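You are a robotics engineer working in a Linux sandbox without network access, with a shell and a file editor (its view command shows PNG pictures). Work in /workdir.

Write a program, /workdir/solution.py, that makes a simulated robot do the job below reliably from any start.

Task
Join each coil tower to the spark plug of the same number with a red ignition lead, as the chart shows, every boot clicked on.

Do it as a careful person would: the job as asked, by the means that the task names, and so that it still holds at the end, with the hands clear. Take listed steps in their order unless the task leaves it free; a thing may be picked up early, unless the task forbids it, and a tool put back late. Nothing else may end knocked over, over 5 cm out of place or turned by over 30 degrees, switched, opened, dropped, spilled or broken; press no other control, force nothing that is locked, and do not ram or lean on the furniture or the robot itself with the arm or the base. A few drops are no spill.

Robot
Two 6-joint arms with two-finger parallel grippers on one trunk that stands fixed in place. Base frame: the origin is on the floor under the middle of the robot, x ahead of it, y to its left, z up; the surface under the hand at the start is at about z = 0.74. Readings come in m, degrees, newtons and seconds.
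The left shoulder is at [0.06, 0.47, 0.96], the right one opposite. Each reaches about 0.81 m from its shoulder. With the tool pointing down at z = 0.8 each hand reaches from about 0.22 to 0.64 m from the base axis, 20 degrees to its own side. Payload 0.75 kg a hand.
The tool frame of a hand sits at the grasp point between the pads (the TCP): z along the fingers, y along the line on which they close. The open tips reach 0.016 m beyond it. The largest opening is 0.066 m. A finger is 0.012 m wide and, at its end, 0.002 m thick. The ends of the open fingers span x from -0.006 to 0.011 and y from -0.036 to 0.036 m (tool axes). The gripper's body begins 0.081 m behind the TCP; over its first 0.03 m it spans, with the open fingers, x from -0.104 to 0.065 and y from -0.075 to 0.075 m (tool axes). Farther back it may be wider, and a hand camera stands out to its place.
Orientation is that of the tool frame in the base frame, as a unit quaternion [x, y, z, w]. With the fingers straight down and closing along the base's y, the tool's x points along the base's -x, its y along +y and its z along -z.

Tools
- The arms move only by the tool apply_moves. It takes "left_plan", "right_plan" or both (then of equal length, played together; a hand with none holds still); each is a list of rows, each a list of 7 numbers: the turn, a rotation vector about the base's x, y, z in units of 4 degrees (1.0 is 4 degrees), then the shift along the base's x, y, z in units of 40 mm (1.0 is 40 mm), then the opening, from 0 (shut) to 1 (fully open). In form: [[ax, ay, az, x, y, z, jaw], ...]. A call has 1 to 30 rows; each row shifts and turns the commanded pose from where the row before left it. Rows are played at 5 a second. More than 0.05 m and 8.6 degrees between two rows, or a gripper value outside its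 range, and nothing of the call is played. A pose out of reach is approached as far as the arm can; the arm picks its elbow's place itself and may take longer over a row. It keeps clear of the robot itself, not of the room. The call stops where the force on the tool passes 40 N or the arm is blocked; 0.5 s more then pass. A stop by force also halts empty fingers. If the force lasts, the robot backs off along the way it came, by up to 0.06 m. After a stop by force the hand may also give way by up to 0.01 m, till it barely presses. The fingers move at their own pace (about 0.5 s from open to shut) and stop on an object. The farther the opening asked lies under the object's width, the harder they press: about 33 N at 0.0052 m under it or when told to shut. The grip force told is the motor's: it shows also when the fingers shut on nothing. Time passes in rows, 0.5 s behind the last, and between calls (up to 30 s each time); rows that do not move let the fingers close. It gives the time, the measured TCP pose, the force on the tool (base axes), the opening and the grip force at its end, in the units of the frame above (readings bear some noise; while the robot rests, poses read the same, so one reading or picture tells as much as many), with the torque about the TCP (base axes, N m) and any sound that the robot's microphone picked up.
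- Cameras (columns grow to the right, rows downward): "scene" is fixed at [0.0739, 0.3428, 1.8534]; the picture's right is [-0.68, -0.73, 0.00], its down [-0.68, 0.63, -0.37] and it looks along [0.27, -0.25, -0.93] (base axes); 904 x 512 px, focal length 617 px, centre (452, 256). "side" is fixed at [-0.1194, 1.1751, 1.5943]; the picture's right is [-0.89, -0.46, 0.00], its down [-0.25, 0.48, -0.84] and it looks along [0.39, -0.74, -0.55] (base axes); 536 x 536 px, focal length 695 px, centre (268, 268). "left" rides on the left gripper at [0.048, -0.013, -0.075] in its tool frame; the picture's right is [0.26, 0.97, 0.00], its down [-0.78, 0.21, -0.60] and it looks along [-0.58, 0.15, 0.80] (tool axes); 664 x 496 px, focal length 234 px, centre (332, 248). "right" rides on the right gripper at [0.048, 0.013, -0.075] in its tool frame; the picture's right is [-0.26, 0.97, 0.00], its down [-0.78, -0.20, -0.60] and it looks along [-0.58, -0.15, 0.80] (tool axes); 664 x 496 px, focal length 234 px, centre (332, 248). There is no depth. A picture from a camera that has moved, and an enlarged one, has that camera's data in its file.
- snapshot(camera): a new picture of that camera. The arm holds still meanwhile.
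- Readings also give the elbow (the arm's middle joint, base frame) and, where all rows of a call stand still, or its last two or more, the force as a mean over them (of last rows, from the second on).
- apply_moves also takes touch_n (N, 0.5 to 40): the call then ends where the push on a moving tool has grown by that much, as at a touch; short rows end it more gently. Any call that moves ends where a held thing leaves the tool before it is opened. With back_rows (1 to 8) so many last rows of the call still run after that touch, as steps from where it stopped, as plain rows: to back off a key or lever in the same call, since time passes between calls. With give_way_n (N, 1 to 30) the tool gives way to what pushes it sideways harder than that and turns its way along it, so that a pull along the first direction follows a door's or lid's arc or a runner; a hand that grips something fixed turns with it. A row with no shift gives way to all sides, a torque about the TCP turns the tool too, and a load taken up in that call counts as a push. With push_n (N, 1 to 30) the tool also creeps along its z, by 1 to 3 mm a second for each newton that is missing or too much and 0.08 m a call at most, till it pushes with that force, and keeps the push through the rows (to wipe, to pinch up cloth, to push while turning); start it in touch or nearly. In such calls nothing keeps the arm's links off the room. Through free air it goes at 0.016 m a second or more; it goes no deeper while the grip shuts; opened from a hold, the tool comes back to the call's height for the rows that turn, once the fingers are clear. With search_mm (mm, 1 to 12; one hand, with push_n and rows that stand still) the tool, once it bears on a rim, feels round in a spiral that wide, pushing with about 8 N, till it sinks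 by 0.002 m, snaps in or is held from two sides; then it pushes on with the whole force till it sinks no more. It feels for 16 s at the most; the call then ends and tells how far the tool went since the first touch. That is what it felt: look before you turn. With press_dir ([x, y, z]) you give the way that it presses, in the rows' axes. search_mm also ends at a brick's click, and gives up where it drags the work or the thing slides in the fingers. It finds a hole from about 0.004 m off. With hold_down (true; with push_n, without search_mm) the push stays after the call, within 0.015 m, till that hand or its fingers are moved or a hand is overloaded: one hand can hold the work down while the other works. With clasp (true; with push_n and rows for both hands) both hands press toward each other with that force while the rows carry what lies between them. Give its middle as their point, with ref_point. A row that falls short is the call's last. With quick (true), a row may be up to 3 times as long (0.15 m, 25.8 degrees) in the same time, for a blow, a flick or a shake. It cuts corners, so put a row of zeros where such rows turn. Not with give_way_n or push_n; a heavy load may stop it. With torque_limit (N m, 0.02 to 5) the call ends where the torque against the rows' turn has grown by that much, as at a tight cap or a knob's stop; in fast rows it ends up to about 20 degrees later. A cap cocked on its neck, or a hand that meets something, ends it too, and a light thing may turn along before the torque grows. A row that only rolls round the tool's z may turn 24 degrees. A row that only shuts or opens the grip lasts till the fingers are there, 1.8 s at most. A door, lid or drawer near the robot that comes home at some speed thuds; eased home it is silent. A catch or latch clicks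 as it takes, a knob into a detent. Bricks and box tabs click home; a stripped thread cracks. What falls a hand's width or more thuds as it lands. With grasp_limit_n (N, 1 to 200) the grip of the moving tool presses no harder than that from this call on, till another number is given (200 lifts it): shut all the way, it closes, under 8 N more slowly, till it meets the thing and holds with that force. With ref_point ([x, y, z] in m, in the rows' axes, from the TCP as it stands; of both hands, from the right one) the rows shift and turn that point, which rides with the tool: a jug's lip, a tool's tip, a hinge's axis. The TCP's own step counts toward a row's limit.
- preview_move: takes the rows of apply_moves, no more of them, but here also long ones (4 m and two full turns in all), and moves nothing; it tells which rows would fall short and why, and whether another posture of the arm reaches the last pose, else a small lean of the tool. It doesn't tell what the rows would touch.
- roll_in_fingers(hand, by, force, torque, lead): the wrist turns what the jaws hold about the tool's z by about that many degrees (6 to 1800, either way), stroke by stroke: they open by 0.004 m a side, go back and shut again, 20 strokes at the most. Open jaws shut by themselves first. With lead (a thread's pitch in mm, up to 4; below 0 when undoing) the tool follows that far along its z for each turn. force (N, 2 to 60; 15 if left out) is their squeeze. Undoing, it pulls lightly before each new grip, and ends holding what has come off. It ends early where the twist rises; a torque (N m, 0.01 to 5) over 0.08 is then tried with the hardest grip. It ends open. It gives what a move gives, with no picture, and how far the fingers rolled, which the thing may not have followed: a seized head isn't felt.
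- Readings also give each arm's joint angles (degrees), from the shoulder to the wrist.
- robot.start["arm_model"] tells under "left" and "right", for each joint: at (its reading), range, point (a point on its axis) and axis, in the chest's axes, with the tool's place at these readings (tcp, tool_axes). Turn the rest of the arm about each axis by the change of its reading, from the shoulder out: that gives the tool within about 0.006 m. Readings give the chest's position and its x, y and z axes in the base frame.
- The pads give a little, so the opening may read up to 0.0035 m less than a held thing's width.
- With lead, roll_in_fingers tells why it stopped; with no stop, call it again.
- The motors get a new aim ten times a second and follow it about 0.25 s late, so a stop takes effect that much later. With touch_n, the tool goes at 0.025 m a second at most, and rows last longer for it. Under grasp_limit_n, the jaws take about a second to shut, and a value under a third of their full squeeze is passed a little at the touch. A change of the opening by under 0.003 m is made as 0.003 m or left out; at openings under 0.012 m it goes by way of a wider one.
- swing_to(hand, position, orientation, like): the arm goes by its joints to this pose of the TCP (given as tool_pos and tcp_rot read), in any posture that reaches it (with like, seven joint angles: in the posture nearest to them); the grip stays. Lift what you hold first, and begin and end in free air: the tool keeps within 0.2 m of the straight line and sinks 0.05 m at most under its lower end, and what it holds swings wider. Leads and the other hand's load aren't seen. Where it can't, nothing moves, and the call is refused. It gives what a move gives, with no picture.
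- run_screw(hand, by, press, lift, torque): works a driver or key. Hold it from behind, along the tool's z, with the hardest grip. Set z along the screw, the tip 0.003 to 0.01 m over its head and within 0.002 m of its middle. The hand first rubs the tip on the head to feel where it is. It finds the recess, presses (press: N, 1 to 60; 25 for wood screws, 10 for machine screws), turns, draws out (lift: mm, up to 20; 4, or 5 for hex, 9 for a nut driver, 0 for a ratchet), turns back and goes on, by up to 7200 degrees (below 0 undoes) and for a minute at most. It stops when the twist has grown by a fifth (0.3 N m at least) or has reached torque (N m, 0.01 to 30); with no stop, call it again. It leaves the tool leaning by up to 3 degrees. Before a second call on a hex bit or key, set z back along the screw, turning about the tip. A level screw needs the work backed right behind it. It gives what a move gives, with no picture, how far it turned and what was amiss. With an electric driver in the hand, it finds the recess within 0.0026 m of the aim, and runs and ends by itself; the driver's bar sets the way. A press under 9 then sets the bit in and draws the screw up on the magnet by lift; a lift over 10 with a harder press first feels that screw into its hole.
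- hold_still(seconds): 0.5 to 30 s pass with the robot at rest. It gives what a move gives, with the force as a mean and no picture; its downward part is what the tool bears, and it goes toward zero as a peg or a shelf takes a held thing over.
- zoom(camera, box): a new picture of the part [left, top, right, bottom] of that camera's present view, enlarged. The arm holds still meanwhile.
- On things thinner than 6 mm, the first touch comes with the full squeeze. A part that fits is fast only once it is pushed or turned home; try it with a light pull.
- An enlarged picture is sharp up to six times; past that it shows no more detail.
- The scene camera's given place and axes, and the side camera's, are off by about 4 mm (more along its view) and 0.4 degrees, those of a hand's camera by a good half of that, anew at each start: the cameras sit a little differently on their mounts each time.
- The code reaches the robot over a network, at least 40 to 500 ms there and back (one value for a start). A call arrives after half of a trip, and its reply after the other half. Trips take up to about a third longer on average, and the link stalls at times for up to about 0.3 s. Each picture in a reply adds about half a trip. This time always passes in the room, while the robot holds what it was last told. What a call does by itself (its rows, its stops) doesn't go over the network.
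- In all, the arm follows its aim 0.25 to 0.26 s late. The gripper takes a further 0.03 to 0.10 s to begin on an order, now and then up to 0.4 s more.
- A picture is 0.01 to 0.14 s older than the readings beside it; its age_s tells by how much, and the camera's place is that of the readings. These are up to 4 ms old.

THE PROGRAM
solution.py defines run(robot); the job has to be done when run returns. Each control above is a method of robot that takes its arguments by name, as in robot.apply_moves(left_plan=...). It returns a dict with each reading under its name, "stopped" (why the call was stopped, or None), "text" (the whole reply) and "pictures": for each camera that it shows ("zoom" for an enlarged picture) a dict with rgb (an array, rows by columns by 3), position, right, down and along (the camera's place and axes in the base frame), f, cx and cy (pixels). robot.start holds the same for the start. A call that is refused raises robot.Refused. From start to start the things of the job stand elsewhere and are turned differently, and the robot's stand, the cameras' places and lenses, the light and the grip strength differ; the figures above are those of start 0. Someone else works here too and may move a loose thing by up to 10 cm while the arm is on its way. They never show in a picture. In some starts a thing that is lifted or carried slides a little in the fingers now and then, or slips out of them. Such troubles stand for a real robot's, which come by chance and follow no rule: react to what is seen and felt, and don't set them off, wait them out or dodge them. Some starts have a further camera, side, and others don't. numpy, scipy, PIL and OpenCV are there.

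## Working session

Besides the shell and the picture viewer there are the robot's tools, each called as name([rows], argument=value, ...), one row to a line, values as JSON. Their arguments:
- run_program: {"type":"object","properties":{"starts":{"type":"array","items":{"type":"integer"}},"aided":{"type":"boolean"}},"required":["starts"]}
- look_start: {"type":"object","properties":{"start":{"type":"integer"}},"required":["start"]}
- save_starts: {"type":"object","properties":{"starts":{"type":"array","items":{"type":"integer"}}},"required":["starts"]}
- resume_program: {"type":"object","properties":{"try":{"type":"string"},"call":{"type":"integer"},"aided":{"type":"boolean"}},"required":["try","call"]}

Start 0 reads:
time_s: 0.0
left_tool_pos: [0.3096, 0.173, 1.0538]
left_tcp_rot: [0.001, 1.0, 0.01, -0.007]
left_force: [0.0, 0.8, 0.8]
left_moment: [0.01, -0.01, -0.03]
left_gripper_width: 0.066
left_grasp_force: 0.2
left_joint angles: [50.0, 6.4, 0.0, 83.3, 0.0, 91.7, 49.8]
left_elbow: [0.119, 0.3989, 1.2519]
right_tool_pos: [0.3437, -0.0739, 1.0018]
right_tcp_rot: [-0.003, 1.0, -0.01, -0.007]
right_force: [0.2, 0.6, -0.2]
right_moment: [0.02, 0.02, 0.01]
right_gripper_width: 0.066
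right_grasp_force: 0.1
right_joint angles: [54.4, 27.7, 0.0, 61.6, 0.0, 92.1, 54.0]
right_elbow: [0.1719, -0.314, 1.1979]
chest position: [0.0, 0.0002, 0.96]
chest axes: [[1.0, 0.0, 0.0], [0.0, 1.0, 0.0], [0.0, 0.0, 1.0]]
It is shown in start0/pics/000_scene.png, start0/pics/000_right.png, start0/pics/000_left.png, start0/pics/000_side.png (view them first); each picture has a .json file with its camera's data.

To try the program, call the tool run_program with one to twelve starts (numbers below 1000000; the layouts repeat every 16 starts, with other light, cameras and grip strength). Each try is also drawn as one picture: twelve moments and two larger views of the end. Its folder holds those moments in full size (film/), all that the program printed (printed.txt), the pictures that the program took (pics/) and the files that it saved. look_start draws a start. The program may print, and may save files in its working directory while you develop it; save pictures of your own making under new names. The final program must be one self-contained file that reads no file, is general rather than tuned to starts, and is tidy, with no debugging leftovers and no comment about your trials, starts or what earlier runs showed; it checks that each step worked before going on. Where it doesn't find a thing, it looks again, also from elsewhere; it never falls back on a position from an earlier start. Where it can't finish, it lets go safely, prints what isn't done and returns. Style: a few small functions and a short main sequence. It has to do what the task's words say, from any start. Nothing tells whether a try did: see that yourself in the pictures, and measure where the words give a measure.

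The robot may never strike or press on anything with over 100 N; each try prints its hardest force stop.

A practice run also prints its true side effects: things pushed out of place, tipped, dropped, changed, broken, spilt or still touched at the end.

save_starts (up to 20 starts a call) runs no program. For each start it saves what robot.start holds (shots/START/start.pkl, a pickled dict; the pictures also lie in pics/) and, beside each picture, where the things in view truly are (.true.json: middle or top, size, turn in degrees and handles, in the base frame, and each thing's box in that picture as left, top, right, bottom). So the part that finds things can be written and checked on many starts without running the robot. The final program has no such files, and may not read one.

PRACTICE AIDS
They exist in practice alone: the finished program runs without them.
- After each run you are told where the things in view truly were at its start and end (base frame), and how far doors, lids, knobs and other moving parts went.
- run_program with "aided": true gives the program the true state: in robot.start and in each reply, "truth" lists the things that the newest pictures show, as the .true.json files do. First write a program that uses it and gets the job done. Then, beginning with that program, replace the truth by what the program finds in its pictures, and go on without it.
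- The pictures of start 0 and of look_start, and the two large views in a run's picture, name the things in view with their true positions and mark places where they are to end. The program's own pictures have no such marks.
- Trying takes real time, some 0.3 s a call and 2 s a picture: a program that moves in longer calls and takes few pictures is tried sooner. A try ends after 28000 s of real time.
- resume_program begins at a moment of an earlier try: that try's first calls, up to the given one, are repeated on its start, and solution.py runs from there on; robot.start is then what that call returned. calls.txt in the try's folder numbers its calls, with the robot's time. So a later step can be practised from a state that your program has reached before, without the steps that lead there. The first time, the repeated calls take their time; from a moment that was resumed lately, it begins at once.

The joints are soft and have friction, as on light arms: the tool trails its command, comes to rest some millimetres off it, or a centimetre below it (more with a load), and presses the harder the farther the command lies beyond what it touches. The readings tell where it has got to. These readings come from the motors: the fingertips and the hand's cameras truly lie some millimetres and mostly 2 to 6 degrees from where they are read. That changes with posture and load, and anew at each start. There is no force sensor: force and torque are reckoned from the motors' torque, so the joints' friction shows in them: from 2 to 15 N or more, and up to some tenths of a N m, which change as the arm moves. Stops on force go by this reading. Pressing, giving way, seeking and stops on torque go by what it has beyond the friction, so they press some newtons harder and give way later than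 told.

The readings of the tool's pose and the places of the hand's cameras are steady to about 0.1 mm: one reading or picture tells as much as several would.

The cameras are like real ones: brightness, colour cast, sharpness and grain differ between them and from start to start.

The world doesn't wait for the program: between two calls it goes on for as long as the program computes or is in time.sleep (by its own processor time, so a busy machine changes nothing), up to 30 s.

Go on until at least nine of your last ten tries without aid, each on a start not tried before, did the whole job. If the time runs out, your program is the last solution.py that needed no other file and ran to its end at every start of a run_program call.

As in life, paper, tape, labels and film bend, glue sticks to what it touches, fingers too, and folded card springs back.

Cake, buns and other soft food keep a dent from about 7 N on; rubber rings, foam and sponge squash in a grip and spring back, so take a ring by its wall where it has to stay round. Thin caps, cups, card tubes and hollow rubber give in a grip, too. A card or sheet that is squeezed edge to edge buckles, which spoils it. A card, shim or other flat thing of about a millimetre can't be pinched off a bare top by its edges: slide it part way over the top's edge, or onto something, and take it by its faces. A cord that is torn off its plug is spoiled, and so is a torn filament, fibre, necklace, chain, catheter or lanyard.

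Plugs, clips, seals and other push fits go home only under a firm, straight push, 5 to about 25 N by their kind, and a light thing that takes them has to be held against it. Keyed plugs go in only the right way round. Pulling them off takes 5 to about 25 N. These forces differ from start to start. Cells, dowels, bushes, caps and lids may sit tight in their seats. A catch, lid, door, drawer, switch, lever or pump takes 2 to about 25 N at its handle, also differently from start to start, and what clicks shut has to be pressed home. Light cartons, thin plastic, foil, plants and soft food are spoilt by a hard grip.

```bash
cd /workdir; ls -laR . | head -60; cat start0/pics/*.json; nproc; free -g; python3 -c "import cv2, scipy, numpy; print(cv2.__version__, scipy.__version__, numpy.__version__)"; pip list 2>/dev/null
```

```text
.:
total 16
drwxr-xr-x  4 agent agent 4096 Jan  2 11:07 .
drwxr-xr-x 22 root  root  4096 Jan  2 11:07 ..
drwxr-xr-x  2 agent agent 4096 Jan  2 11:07 pics
drwxr-xr-x  3 agent agent 4096 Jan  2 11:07 start0

./pics:
total 8
drwxr-xr-x 2 agent agent 4096 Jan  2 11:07 .
drwxr-xr-x 4 agent agent 4096 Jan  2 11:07 ..

./start0:
total 12
drwxr-xr-x 3 agent agent 4096 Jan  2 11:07 .
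drwxr-xr-x 4 agent agent 4096 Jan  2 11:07 ..
drwxr-xr-x 2 agent agent 4096 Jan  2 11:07 pics

./start0/pics:
total 1840
drwxr-xr-x 2 agent agent   4096 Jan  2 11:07 .
drwxr-xr-x 3 agent agent   4096 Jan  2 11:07 ..
-rw-r--r-- 1 agent agent    196 Jan  1  1970 000_left.json
-rw-r--r-- 1 agent agent 506201 Jan  1  1970 000_left.png
-rw-r--r-- 1 agent agent    200 Jan  1  1970 000_right.json
-rw-r--r-- 1 agent agent 370691 Jan  1  1970 000_right.png
-rw-r--r-- 1 agent agent    198 Jan  1  1970 000_scene.json
-rw-r--r-- 1 agent agent 610526 Jan  1  1970 000_scene.png
-rw-r--r-- 1 agent agent    199 Jan  1  1970 000_side.json
-rw-r--r-- 1 agent agent 363502 Jan  1  1970 000_side.png
{"position": [0.2637, 0.1593, 1.1296], "right": [-0.2539, 0.967, 0.0215], "down": [0.7843, 0.1928, 0.5896], "along": [0.5661, 0.1666, -0.8073], "f": 234.0, "cx": 332.0, "cy": 248.0, "age_s": 0.02}{"position": [0.2977, -0.0607, 1.0768], "right": [0.2511, 0.9677, -0.022], "down": [0.7848, -0.1902, 0.5897], "along": [0.5665, -0.1653, -0.8073], "f": 234.0, "cx": 332.0, "cy": 248.0, "age_s": 0.031}{"position": [0.0739, 0.3428, 1.8534], "right": [-0.6791, -0.7341, 0.0], "down": [-0.6814, 0.6304, -0.3719], "along": [0.273, -0.2525, -0.9283], "f": 617.3, "cx": 452.0, "cy": 256.0, "age_s": 0.036}{"position": [-0.1194, 1.1751, 1.5943], "right": [-0.8883, -0.4593, 0.0], "down": [-0.2503, 0.4841, -0.8384], "along": [0.3851, -0.7448, -0.545], "f": 694.7, "cx": 268.0, "cy": 268.0, "age_s": 0.035}2
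               total        used        free      shared  buff/cache   available
Mem:               3           0           3           0           0           3
Swap:              0           0           0
4.12.0 1.16.1 2.3.5
```

View /workdir/start0/pics/000_scene.png

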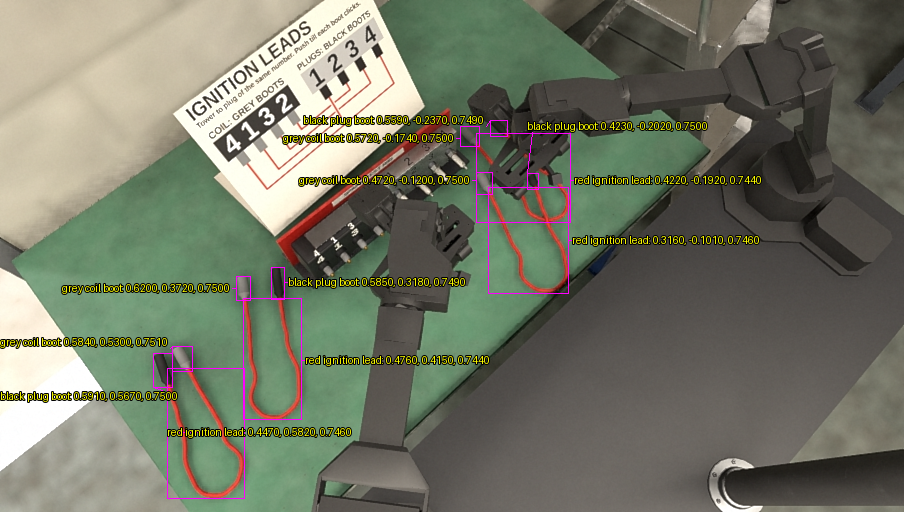

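View /workdir/start0/pics/000_right.png

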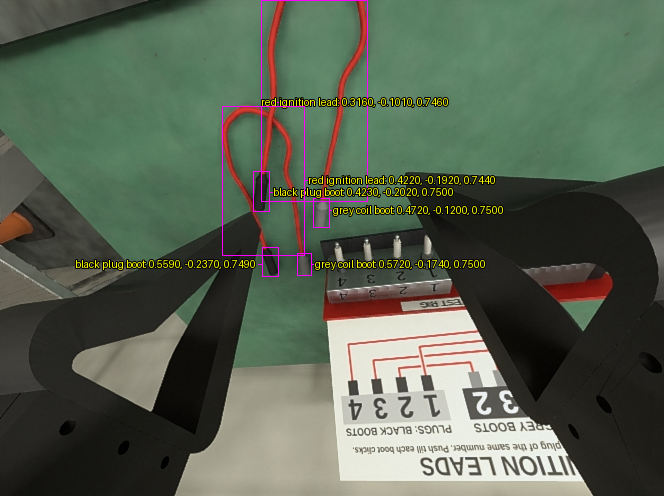

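View /workdir/start0/pics/000_left.png

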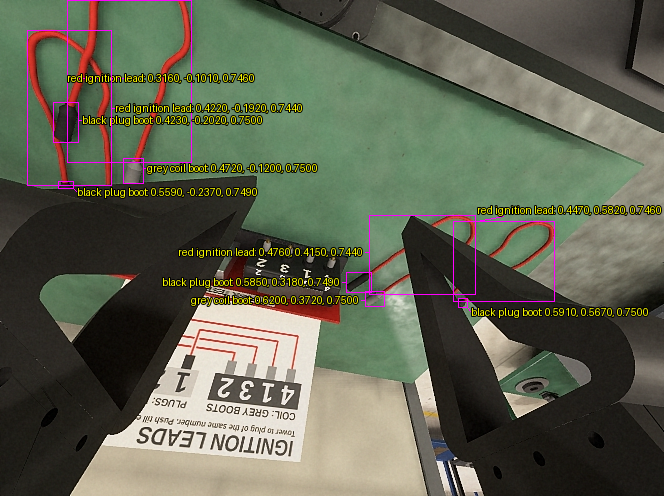

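View /workdir/start0/pics/000_side.png

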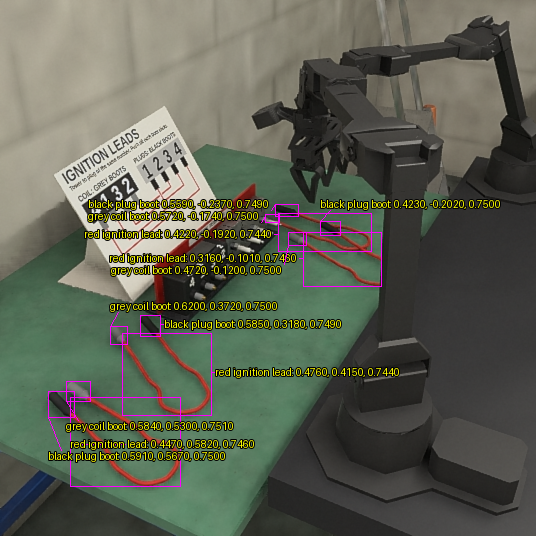

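save_starts(starts=[0,1,2,3,4,5,6,7,8,9,10,11,12,13,14,15])

```text
shots/0: start.pkl, pics/000_scene.true.json, pics/000_right.true.json, pics/000_left.true.json, pics/000_side.true.json
shots/1: start.pkl, pics/000_scene.true.json, pics/000_right.true.json, pics/000_left.true.json, pics/000_side.true.json
shots/2: start.pkl, pics/000_scene.true.json, pics/000_right.true.json, pics/000_left.true.json, pics/000_side.true.json
shots/3: start.pkl, pics/000_scene.true.json, pics/000_right.true.json, pics/000_left.true.json, pics/000_side.true.json
shots/4: start.pkl, pics/000_scene.true.json, pics/000_right.true.json, pics/000_left.true.json, pics/000_side.true.json
shots/5: start.pkl, pics/000_scene.true.json, pics/000_right.true.json, pics/000_left.true.json, pics/000_side.true.json
shots/6: start.pkl, pics/000_scene.true.json, pics/000_right.true.json, pics/000_left.true.json, pics/000_side.true.json
shots/7: start.pkl, pics/000_scene.true.json, pics/000_right.true.json, pics/000_left.true.json, pics/000_side.true.json
shots/8: start.pkl, pics/000_scene.true.json, pics/000_right.true.json, pics/000_left.true.json, pics/000_side.true.json
shots/9: start.pkl, pics/000_scene.true.json, pics/000_right.true.json, pics/000_left.true.json, pics/000_side.true.json
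shots/10: start.pkl, pics/000_scene.true.json, pics/000_right.true.json, pics/000_left.true.json, pics/000_side.true.json
shots/11: start.pkl, pics/000_scene.true.json, pics/000_right.true.json, pics/000_left.true.json, pics/000_side.true.json
shots/12: start.pkl, pics/000_scene.true.json, pics/000_right.true.json, pics/000_left.true.json, pics/000_side.true.json
shots/13: start.pkl, pics/000_scene.true.json, pics/000_right.true.json, pics/000_left.true.json, pics/000_side.true.json
shots/14: start.pkl, pics/000_scene.true.json, pics/000_right.true.json, pics/000_left.true.json, pics/000_side.true.json
shots/15: start.pkl, pics/000_scene.true.json, pics/000_right.true.json, pics/000_left.true.json, pics/000_side.true.json
```

```bash
cd /workdir; ls -R shots | head -40
```

```text
shots:
0
1
10
11
12
13
14
15
2
3
4
5
6
7
8
9

shots/0:
pics
start.pkl

shots/0/pics:
000_left.json
000_left.png
000_left.true.json
000_right.json
000_right.png
000_right.true.json
000_scene.json
000_scene.png
000_scene.true.json
000_side.json
000_side.png
000_side.true.json

shots/1:
pics
start.pkl
```

```bash
cd /workdir; cat shots/0/pics/000_scene.true.json; echo; python3 -c "
import pickle
s=pickle.load(open('shots/0/start.pkl','rb'))
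for k,v in s.items():
    if k=='pictures':
        for c,p in v.items(): print(c,{a:(b if a!='rgb' else b.shape) for a,b in p.items()})
    else: print(k,':',v)
"
python3 -c "
import cv2,numpy as np
for g in range(4):
    ims=[cv2.imread(f'shots/{i}/pics/000_scene.png') for i in range(4*g,4*g+4)]
    print([i.shape for i in ims])
    ims=[cv2.resize(i,(904,512)) for i in ims]
    cv2.imwrite(f'pics/m{g}.png',np.vstack([np.hstack(ims[:2]),np.hstack(ims[2:])]))
"
```

```text
{"time_s": 0.0, "things": [{"name": "red ignition lead", "centre": [0.447, 0.582, 0.746], "corners": [[0.564, 0.575, 0.748], [0.36, 0.627, 0.743], [0.351, 0.575, 0.743], [0.564, 0.533, 0.749]], "top_z": 0.749, "box": [167, 368, 244, 498]}, {"name": "grey coil boot", "centre": [0.584, 0.53, 0.751], "size": [0.019, 0.019, 0.044], "yaw": 82.0, "tilt": 96, "foot_top_z": [0.739, 0.763], "box": [172, 346, 192, 371]}, {"name": "black plug boot", "centre": [0.591, 0.567, 0.75], "size": [0.018, 0.018, 0.06], "yaw": 73.0, "tilt": 95, "foot_top_z": [0.739, 0.761], "box": [153, 353, 172, 387]}, {"name": "red ignition lead", "centre": [0.476, 0.415, 0.744], "corners": [[0.603, 0.381, 0.749], [0.411, 0.485, 0.743], [0.382, 0.434, 0.743], [0.56, 0.331, 0.749]], "top_z": 0.749, "box": [243, 298, 301, 419]}, {"name": "grey coil boot", "centre": [0.62, 0.372, 0.75], "size": [0.019, 0.019, 0.044], "yaw": -119.0, "tilt": 90, "foot_top_z": [0.74, 0.759], "box": [236, 276, 250, 300]}, {"name": "black plug boot", "centre": [0.585, 0.318, 0.749], "size": [0.018, 0.018, 0.06], "yaw": -119.0, "tilt": 90, "foot_top_z": [0.74, 0.758], "box": [271, 267, 284, 299]}, {"name": "red ignition lead", "centre": [0.316, -0.101, 0.746], "corners": [[0.453, -0.113, 0.749], [0.249, -0.035, 0.744], [0.222, -0.094, 0.744], [0.398, -0.189, 0.752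]], "top_z": 0.752, "box": [488, 187, 568, 293]}, {"name": "grey coil boot", "centre": [0.472, -0.12, 0.75], "size": [0.019, 0.019, 0.044], "yaw": -109.0, "tilt": 90, "foot_top_z": [0.74, 0.759], "box": [476, 172, 492, 194]}, {"name": "black plug boot", "centre": [0.423, -0.202, 0.75], "size": [0.018, 0.018, 0.06], "yaw": -118.0, "tilt": 87, "foot_top_z": [0.74, 0.761], "box": [527, 173, 538, 189]}, {"name": "red ignition lead", "centre": [0.422, -0.192, 0.744], "corners": [[0.552, -0.172, 0.749], [0.335, -0.153, 0.743], [0.327, -0.212, 0.743], [0.531, -0.235, 0.749]], "top_z": 0.749, "box": [476, 133, 570, 222]}, {"name": "grey coil boot", "centre": [0.572, -0.174, 0.75], "size": [0.019, 0.019, 0.044], "yaw": -96.0, "tilt": 90, "foot_top_z": [0.74, 0.759], "box": [460, 126, 479, 146]}, {"name": "black plug boot", "centre": [0.559, -0.237, 0.749], "size": [0.018, 0.018, 0.06], "yaw": -94.0, "tilt": 90, "foot_top_z": [0.74, 0.758], "box": [490, 120, 507, 136]}]}
stopped : None
text : time_s: 0.0
left_tool_pos: [0.3096, 0.173, 1.0538]
left_tcp_rot: [0.001, 1.0, 0.01, -0.007]
left_force: [0.0, 0.8, 0.8]
left_moment: [0.01, -0.01, -0.03]
left_gripper_width: 0.066
left_grasp_force: 0.2
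left_joint angles: [50.0, 6.4, 0.0, 83.3, 0.0, 91.7, 49.8]
left_elbow: [0.119, 0.3989, 1.2519]
right_tool_pos: [0.3437, -0.0739, 1.0018]
right_tcp_rot: [-0.003, 1.0, -0.01, -0.007]
right_force: [0.2, 0.6, -0.2]
right_moment: [0.02, 0.02, 0.01]
right_gripper_width: 0.066
right_grasp_force: 0.1
right_joint angles: [54.4, 27.7, 0.0, 61.6, 0.0, 92.1, 54.0]
right_elbow: [0.1719, -0.314, 1.1979]
chest position: [0.0, 0.0002, 0.96]
chest axes: [[1.0, 0.0, 0.0], [0.0, 1.0, 0.0], [0.0, 0.0, 1.0]]
time_s : 0.0
left_tool_pos : [0.3096, 0.173, 1.0538]
left_tcp_rot : [0.001, 1.0, 0.01, -0.007]
left_force : [0.0, 0.8, 0.8]
left_moment : [0.01, -0.01, -0.03]
left_gripper_width : 0.066
left_grasp_force : 0.2
left_joint angles : [50.0, 6.4, 0.0, 83.3, 0.0, 91.7, 49.8]
left_elbow : [0.119, 0.3989, 1.2519]
right_tool_pos : [0.3437, -0.0739, 1.0018]
right_tcp_rot : [-0.003, 1.0, -0.01, -0.007]
right_force : [0.2, 0.6, -0.2]
right_moment : [0.02, 0.02, 0.01]
right_gripper_width : 0.066
right_grasp_force : 0.1
right_joint angles : [54.4, 27.7, 0.0, 61.6, 0.0, 92.1, 54.0]
right_elbow : [0.1719, -0.314, 1.1979]
chest position : [0.0, 0.0002, 0.96]
chest axes : [[1.0, 0.0, 0.0], [0.0, 1.0, 0.0], [0.0, 0.0, 1.0]]
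scene {'position': array([0.0739, 0.3428, 1.8534]), 'right': array([-0.6791, -0.7341,  0.    ]), 'down': array([-0.6814,  0.6304, -0.3719]), 'along': array([ 0.273 , -0.2525, -0.9283]), 'f': 617.3, 'cx': 452.0, 'cy': 256.0, 'age_s': 0.036, 'rgb': (512, 904, 3)}
right {'position': array([ 0.2977, -0.0607,  1.0768]), 'right': array([ 0.2511,  0.9677, -0.022 ]), 'down': array([ 0.7848, -0.1902,  0.5897]), 'along': array([ 0.5665, -0.1653, -0.8073]), 'f': 234.0, 'cx': 332.0, 'cy': 248.0, 'age_s': 0.031, 'rgb': (496, 664, 3)}
left {'position': array([0.2637, 0.1593, 1.1296]), 'right': array([-0.2539,  0.967 ,  0.0215]), 'down': array([0.7843, 0.1928, 0.5896]), 'along': array([ 0.5661,  0.1666, -0.8073]), 'f': 234.0, 'cx': 332.0, 'cy': 248.0, 'age_s': 0.02, 'rgb': (496, 664, 3)}
side {'position': array([-0.1194,  1.1751,  1.5943]), 'right': array([-0.8883, -0.4593,  0.    ]), 'down': array([-0.2503,  0.4841, -0.8384]), 'along': array([ 0.3851, -0.7448, -0.545 ]), 'f': 694.7, 'cx': 268.0, 'cy': 268.0, 'age_s': 0.035, 'rgb': (536, 536, 3)}
arm_model : {'left': {'at': [49.96, 6.36, 0.01, 83.27, -0.03, 91.73, 49.84], 'range': [[-175.0, 175.0], [-104.0, 70.0], [0.0, 0.0], [2.0, 178.0], [-175.0, 175.0], [-105.0, 126.0], [-175.0, 175.0]], 'point': [[0.06, 0.47, -0.0481], [0.06, 0.47, 0.0], [0.06, 0.47, 0.0], [0.1194, 0.3993, 0.2916], [0.2481, 0.2461, 0.2929], [0.3124, 0.1696, 0.2935], [0.3109, 0.1715, 0.1888]], 'axis': [[0.0, 0.0, -1.0], [0.7656, 0.6433, 0.0], [0.0, 0.0, 0.0], [0.7656, 0.6433, 0.0], [-0.6433, 0.7656, -0.0065], [0.7656, 0.6433, 0.0005], [0.0148, -0.0184, 0.9997]], 'slides': [False, False, False, False, False, False, False], 'tcp': [0.3096, 0.1733, 0.0938], 'tool_axes': [[-0.9999, 0.0012, 0.014], [0.0015, 0.9998, 0.0184], [-0.014, 0.0184, -0.9997]]}, 'right': {'at': [54.37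, 27.67, 0.0, 61.64, 0.04, 92.08, 53.98], 'range': [[-175.0, 175.0], [-104.0, 70.0], [0.0, 0.0], [2.0, 178.0], [-175.0, 175.0], [-105.0, 126.0], [-175.0, 175.0]], 'point': [[0.06, -0.47, -0.048], [0.06, -0.47, 0.0], [0.06, -0.47, 0.0], [0.1719, -0.3139, 0.238], [0.2884, -0.1513, 0.2404], [0.3466, -0.0701, 0.2416], [0.3451, -0.0721, 0.1369]], 'axis': [[0.0, 0.0, 1.0], [-0.8128, 0.5825, 0.0], [0.0, 0.0, 0.0], [-0.8128, 0.5825, 0.0], [0.5825, 0.8128, 0.0119], [-0.8128, 0.5825, 0.0007], [-0.0148, -0.0195, -0.9997]], 'slides': [False, False, False, False, False, False, False], 'tcp': [0.3438, -0.0739, 0.0419], 'tool_axes': [[-0.9999, -0.0059, 0.0141], [-0.0062, 0.9998, -0.0194], [-0.014, -0.0195, -0.9997]]}}
[(512, 904, 3), (512, 904, 3), (512, 904, 3), (512, 904, 3)]
[(512, 904, 3), (512, 904, 3), (512, 904, 3), (512, 904, 3)]
[(512, 904, 3), (512, 904, 3), (512, 904, 3), (512, 904, 3)]
[(512, 904, 3), (512, 904, 3), (512, 904, 3), (512, 904, 3)]
```

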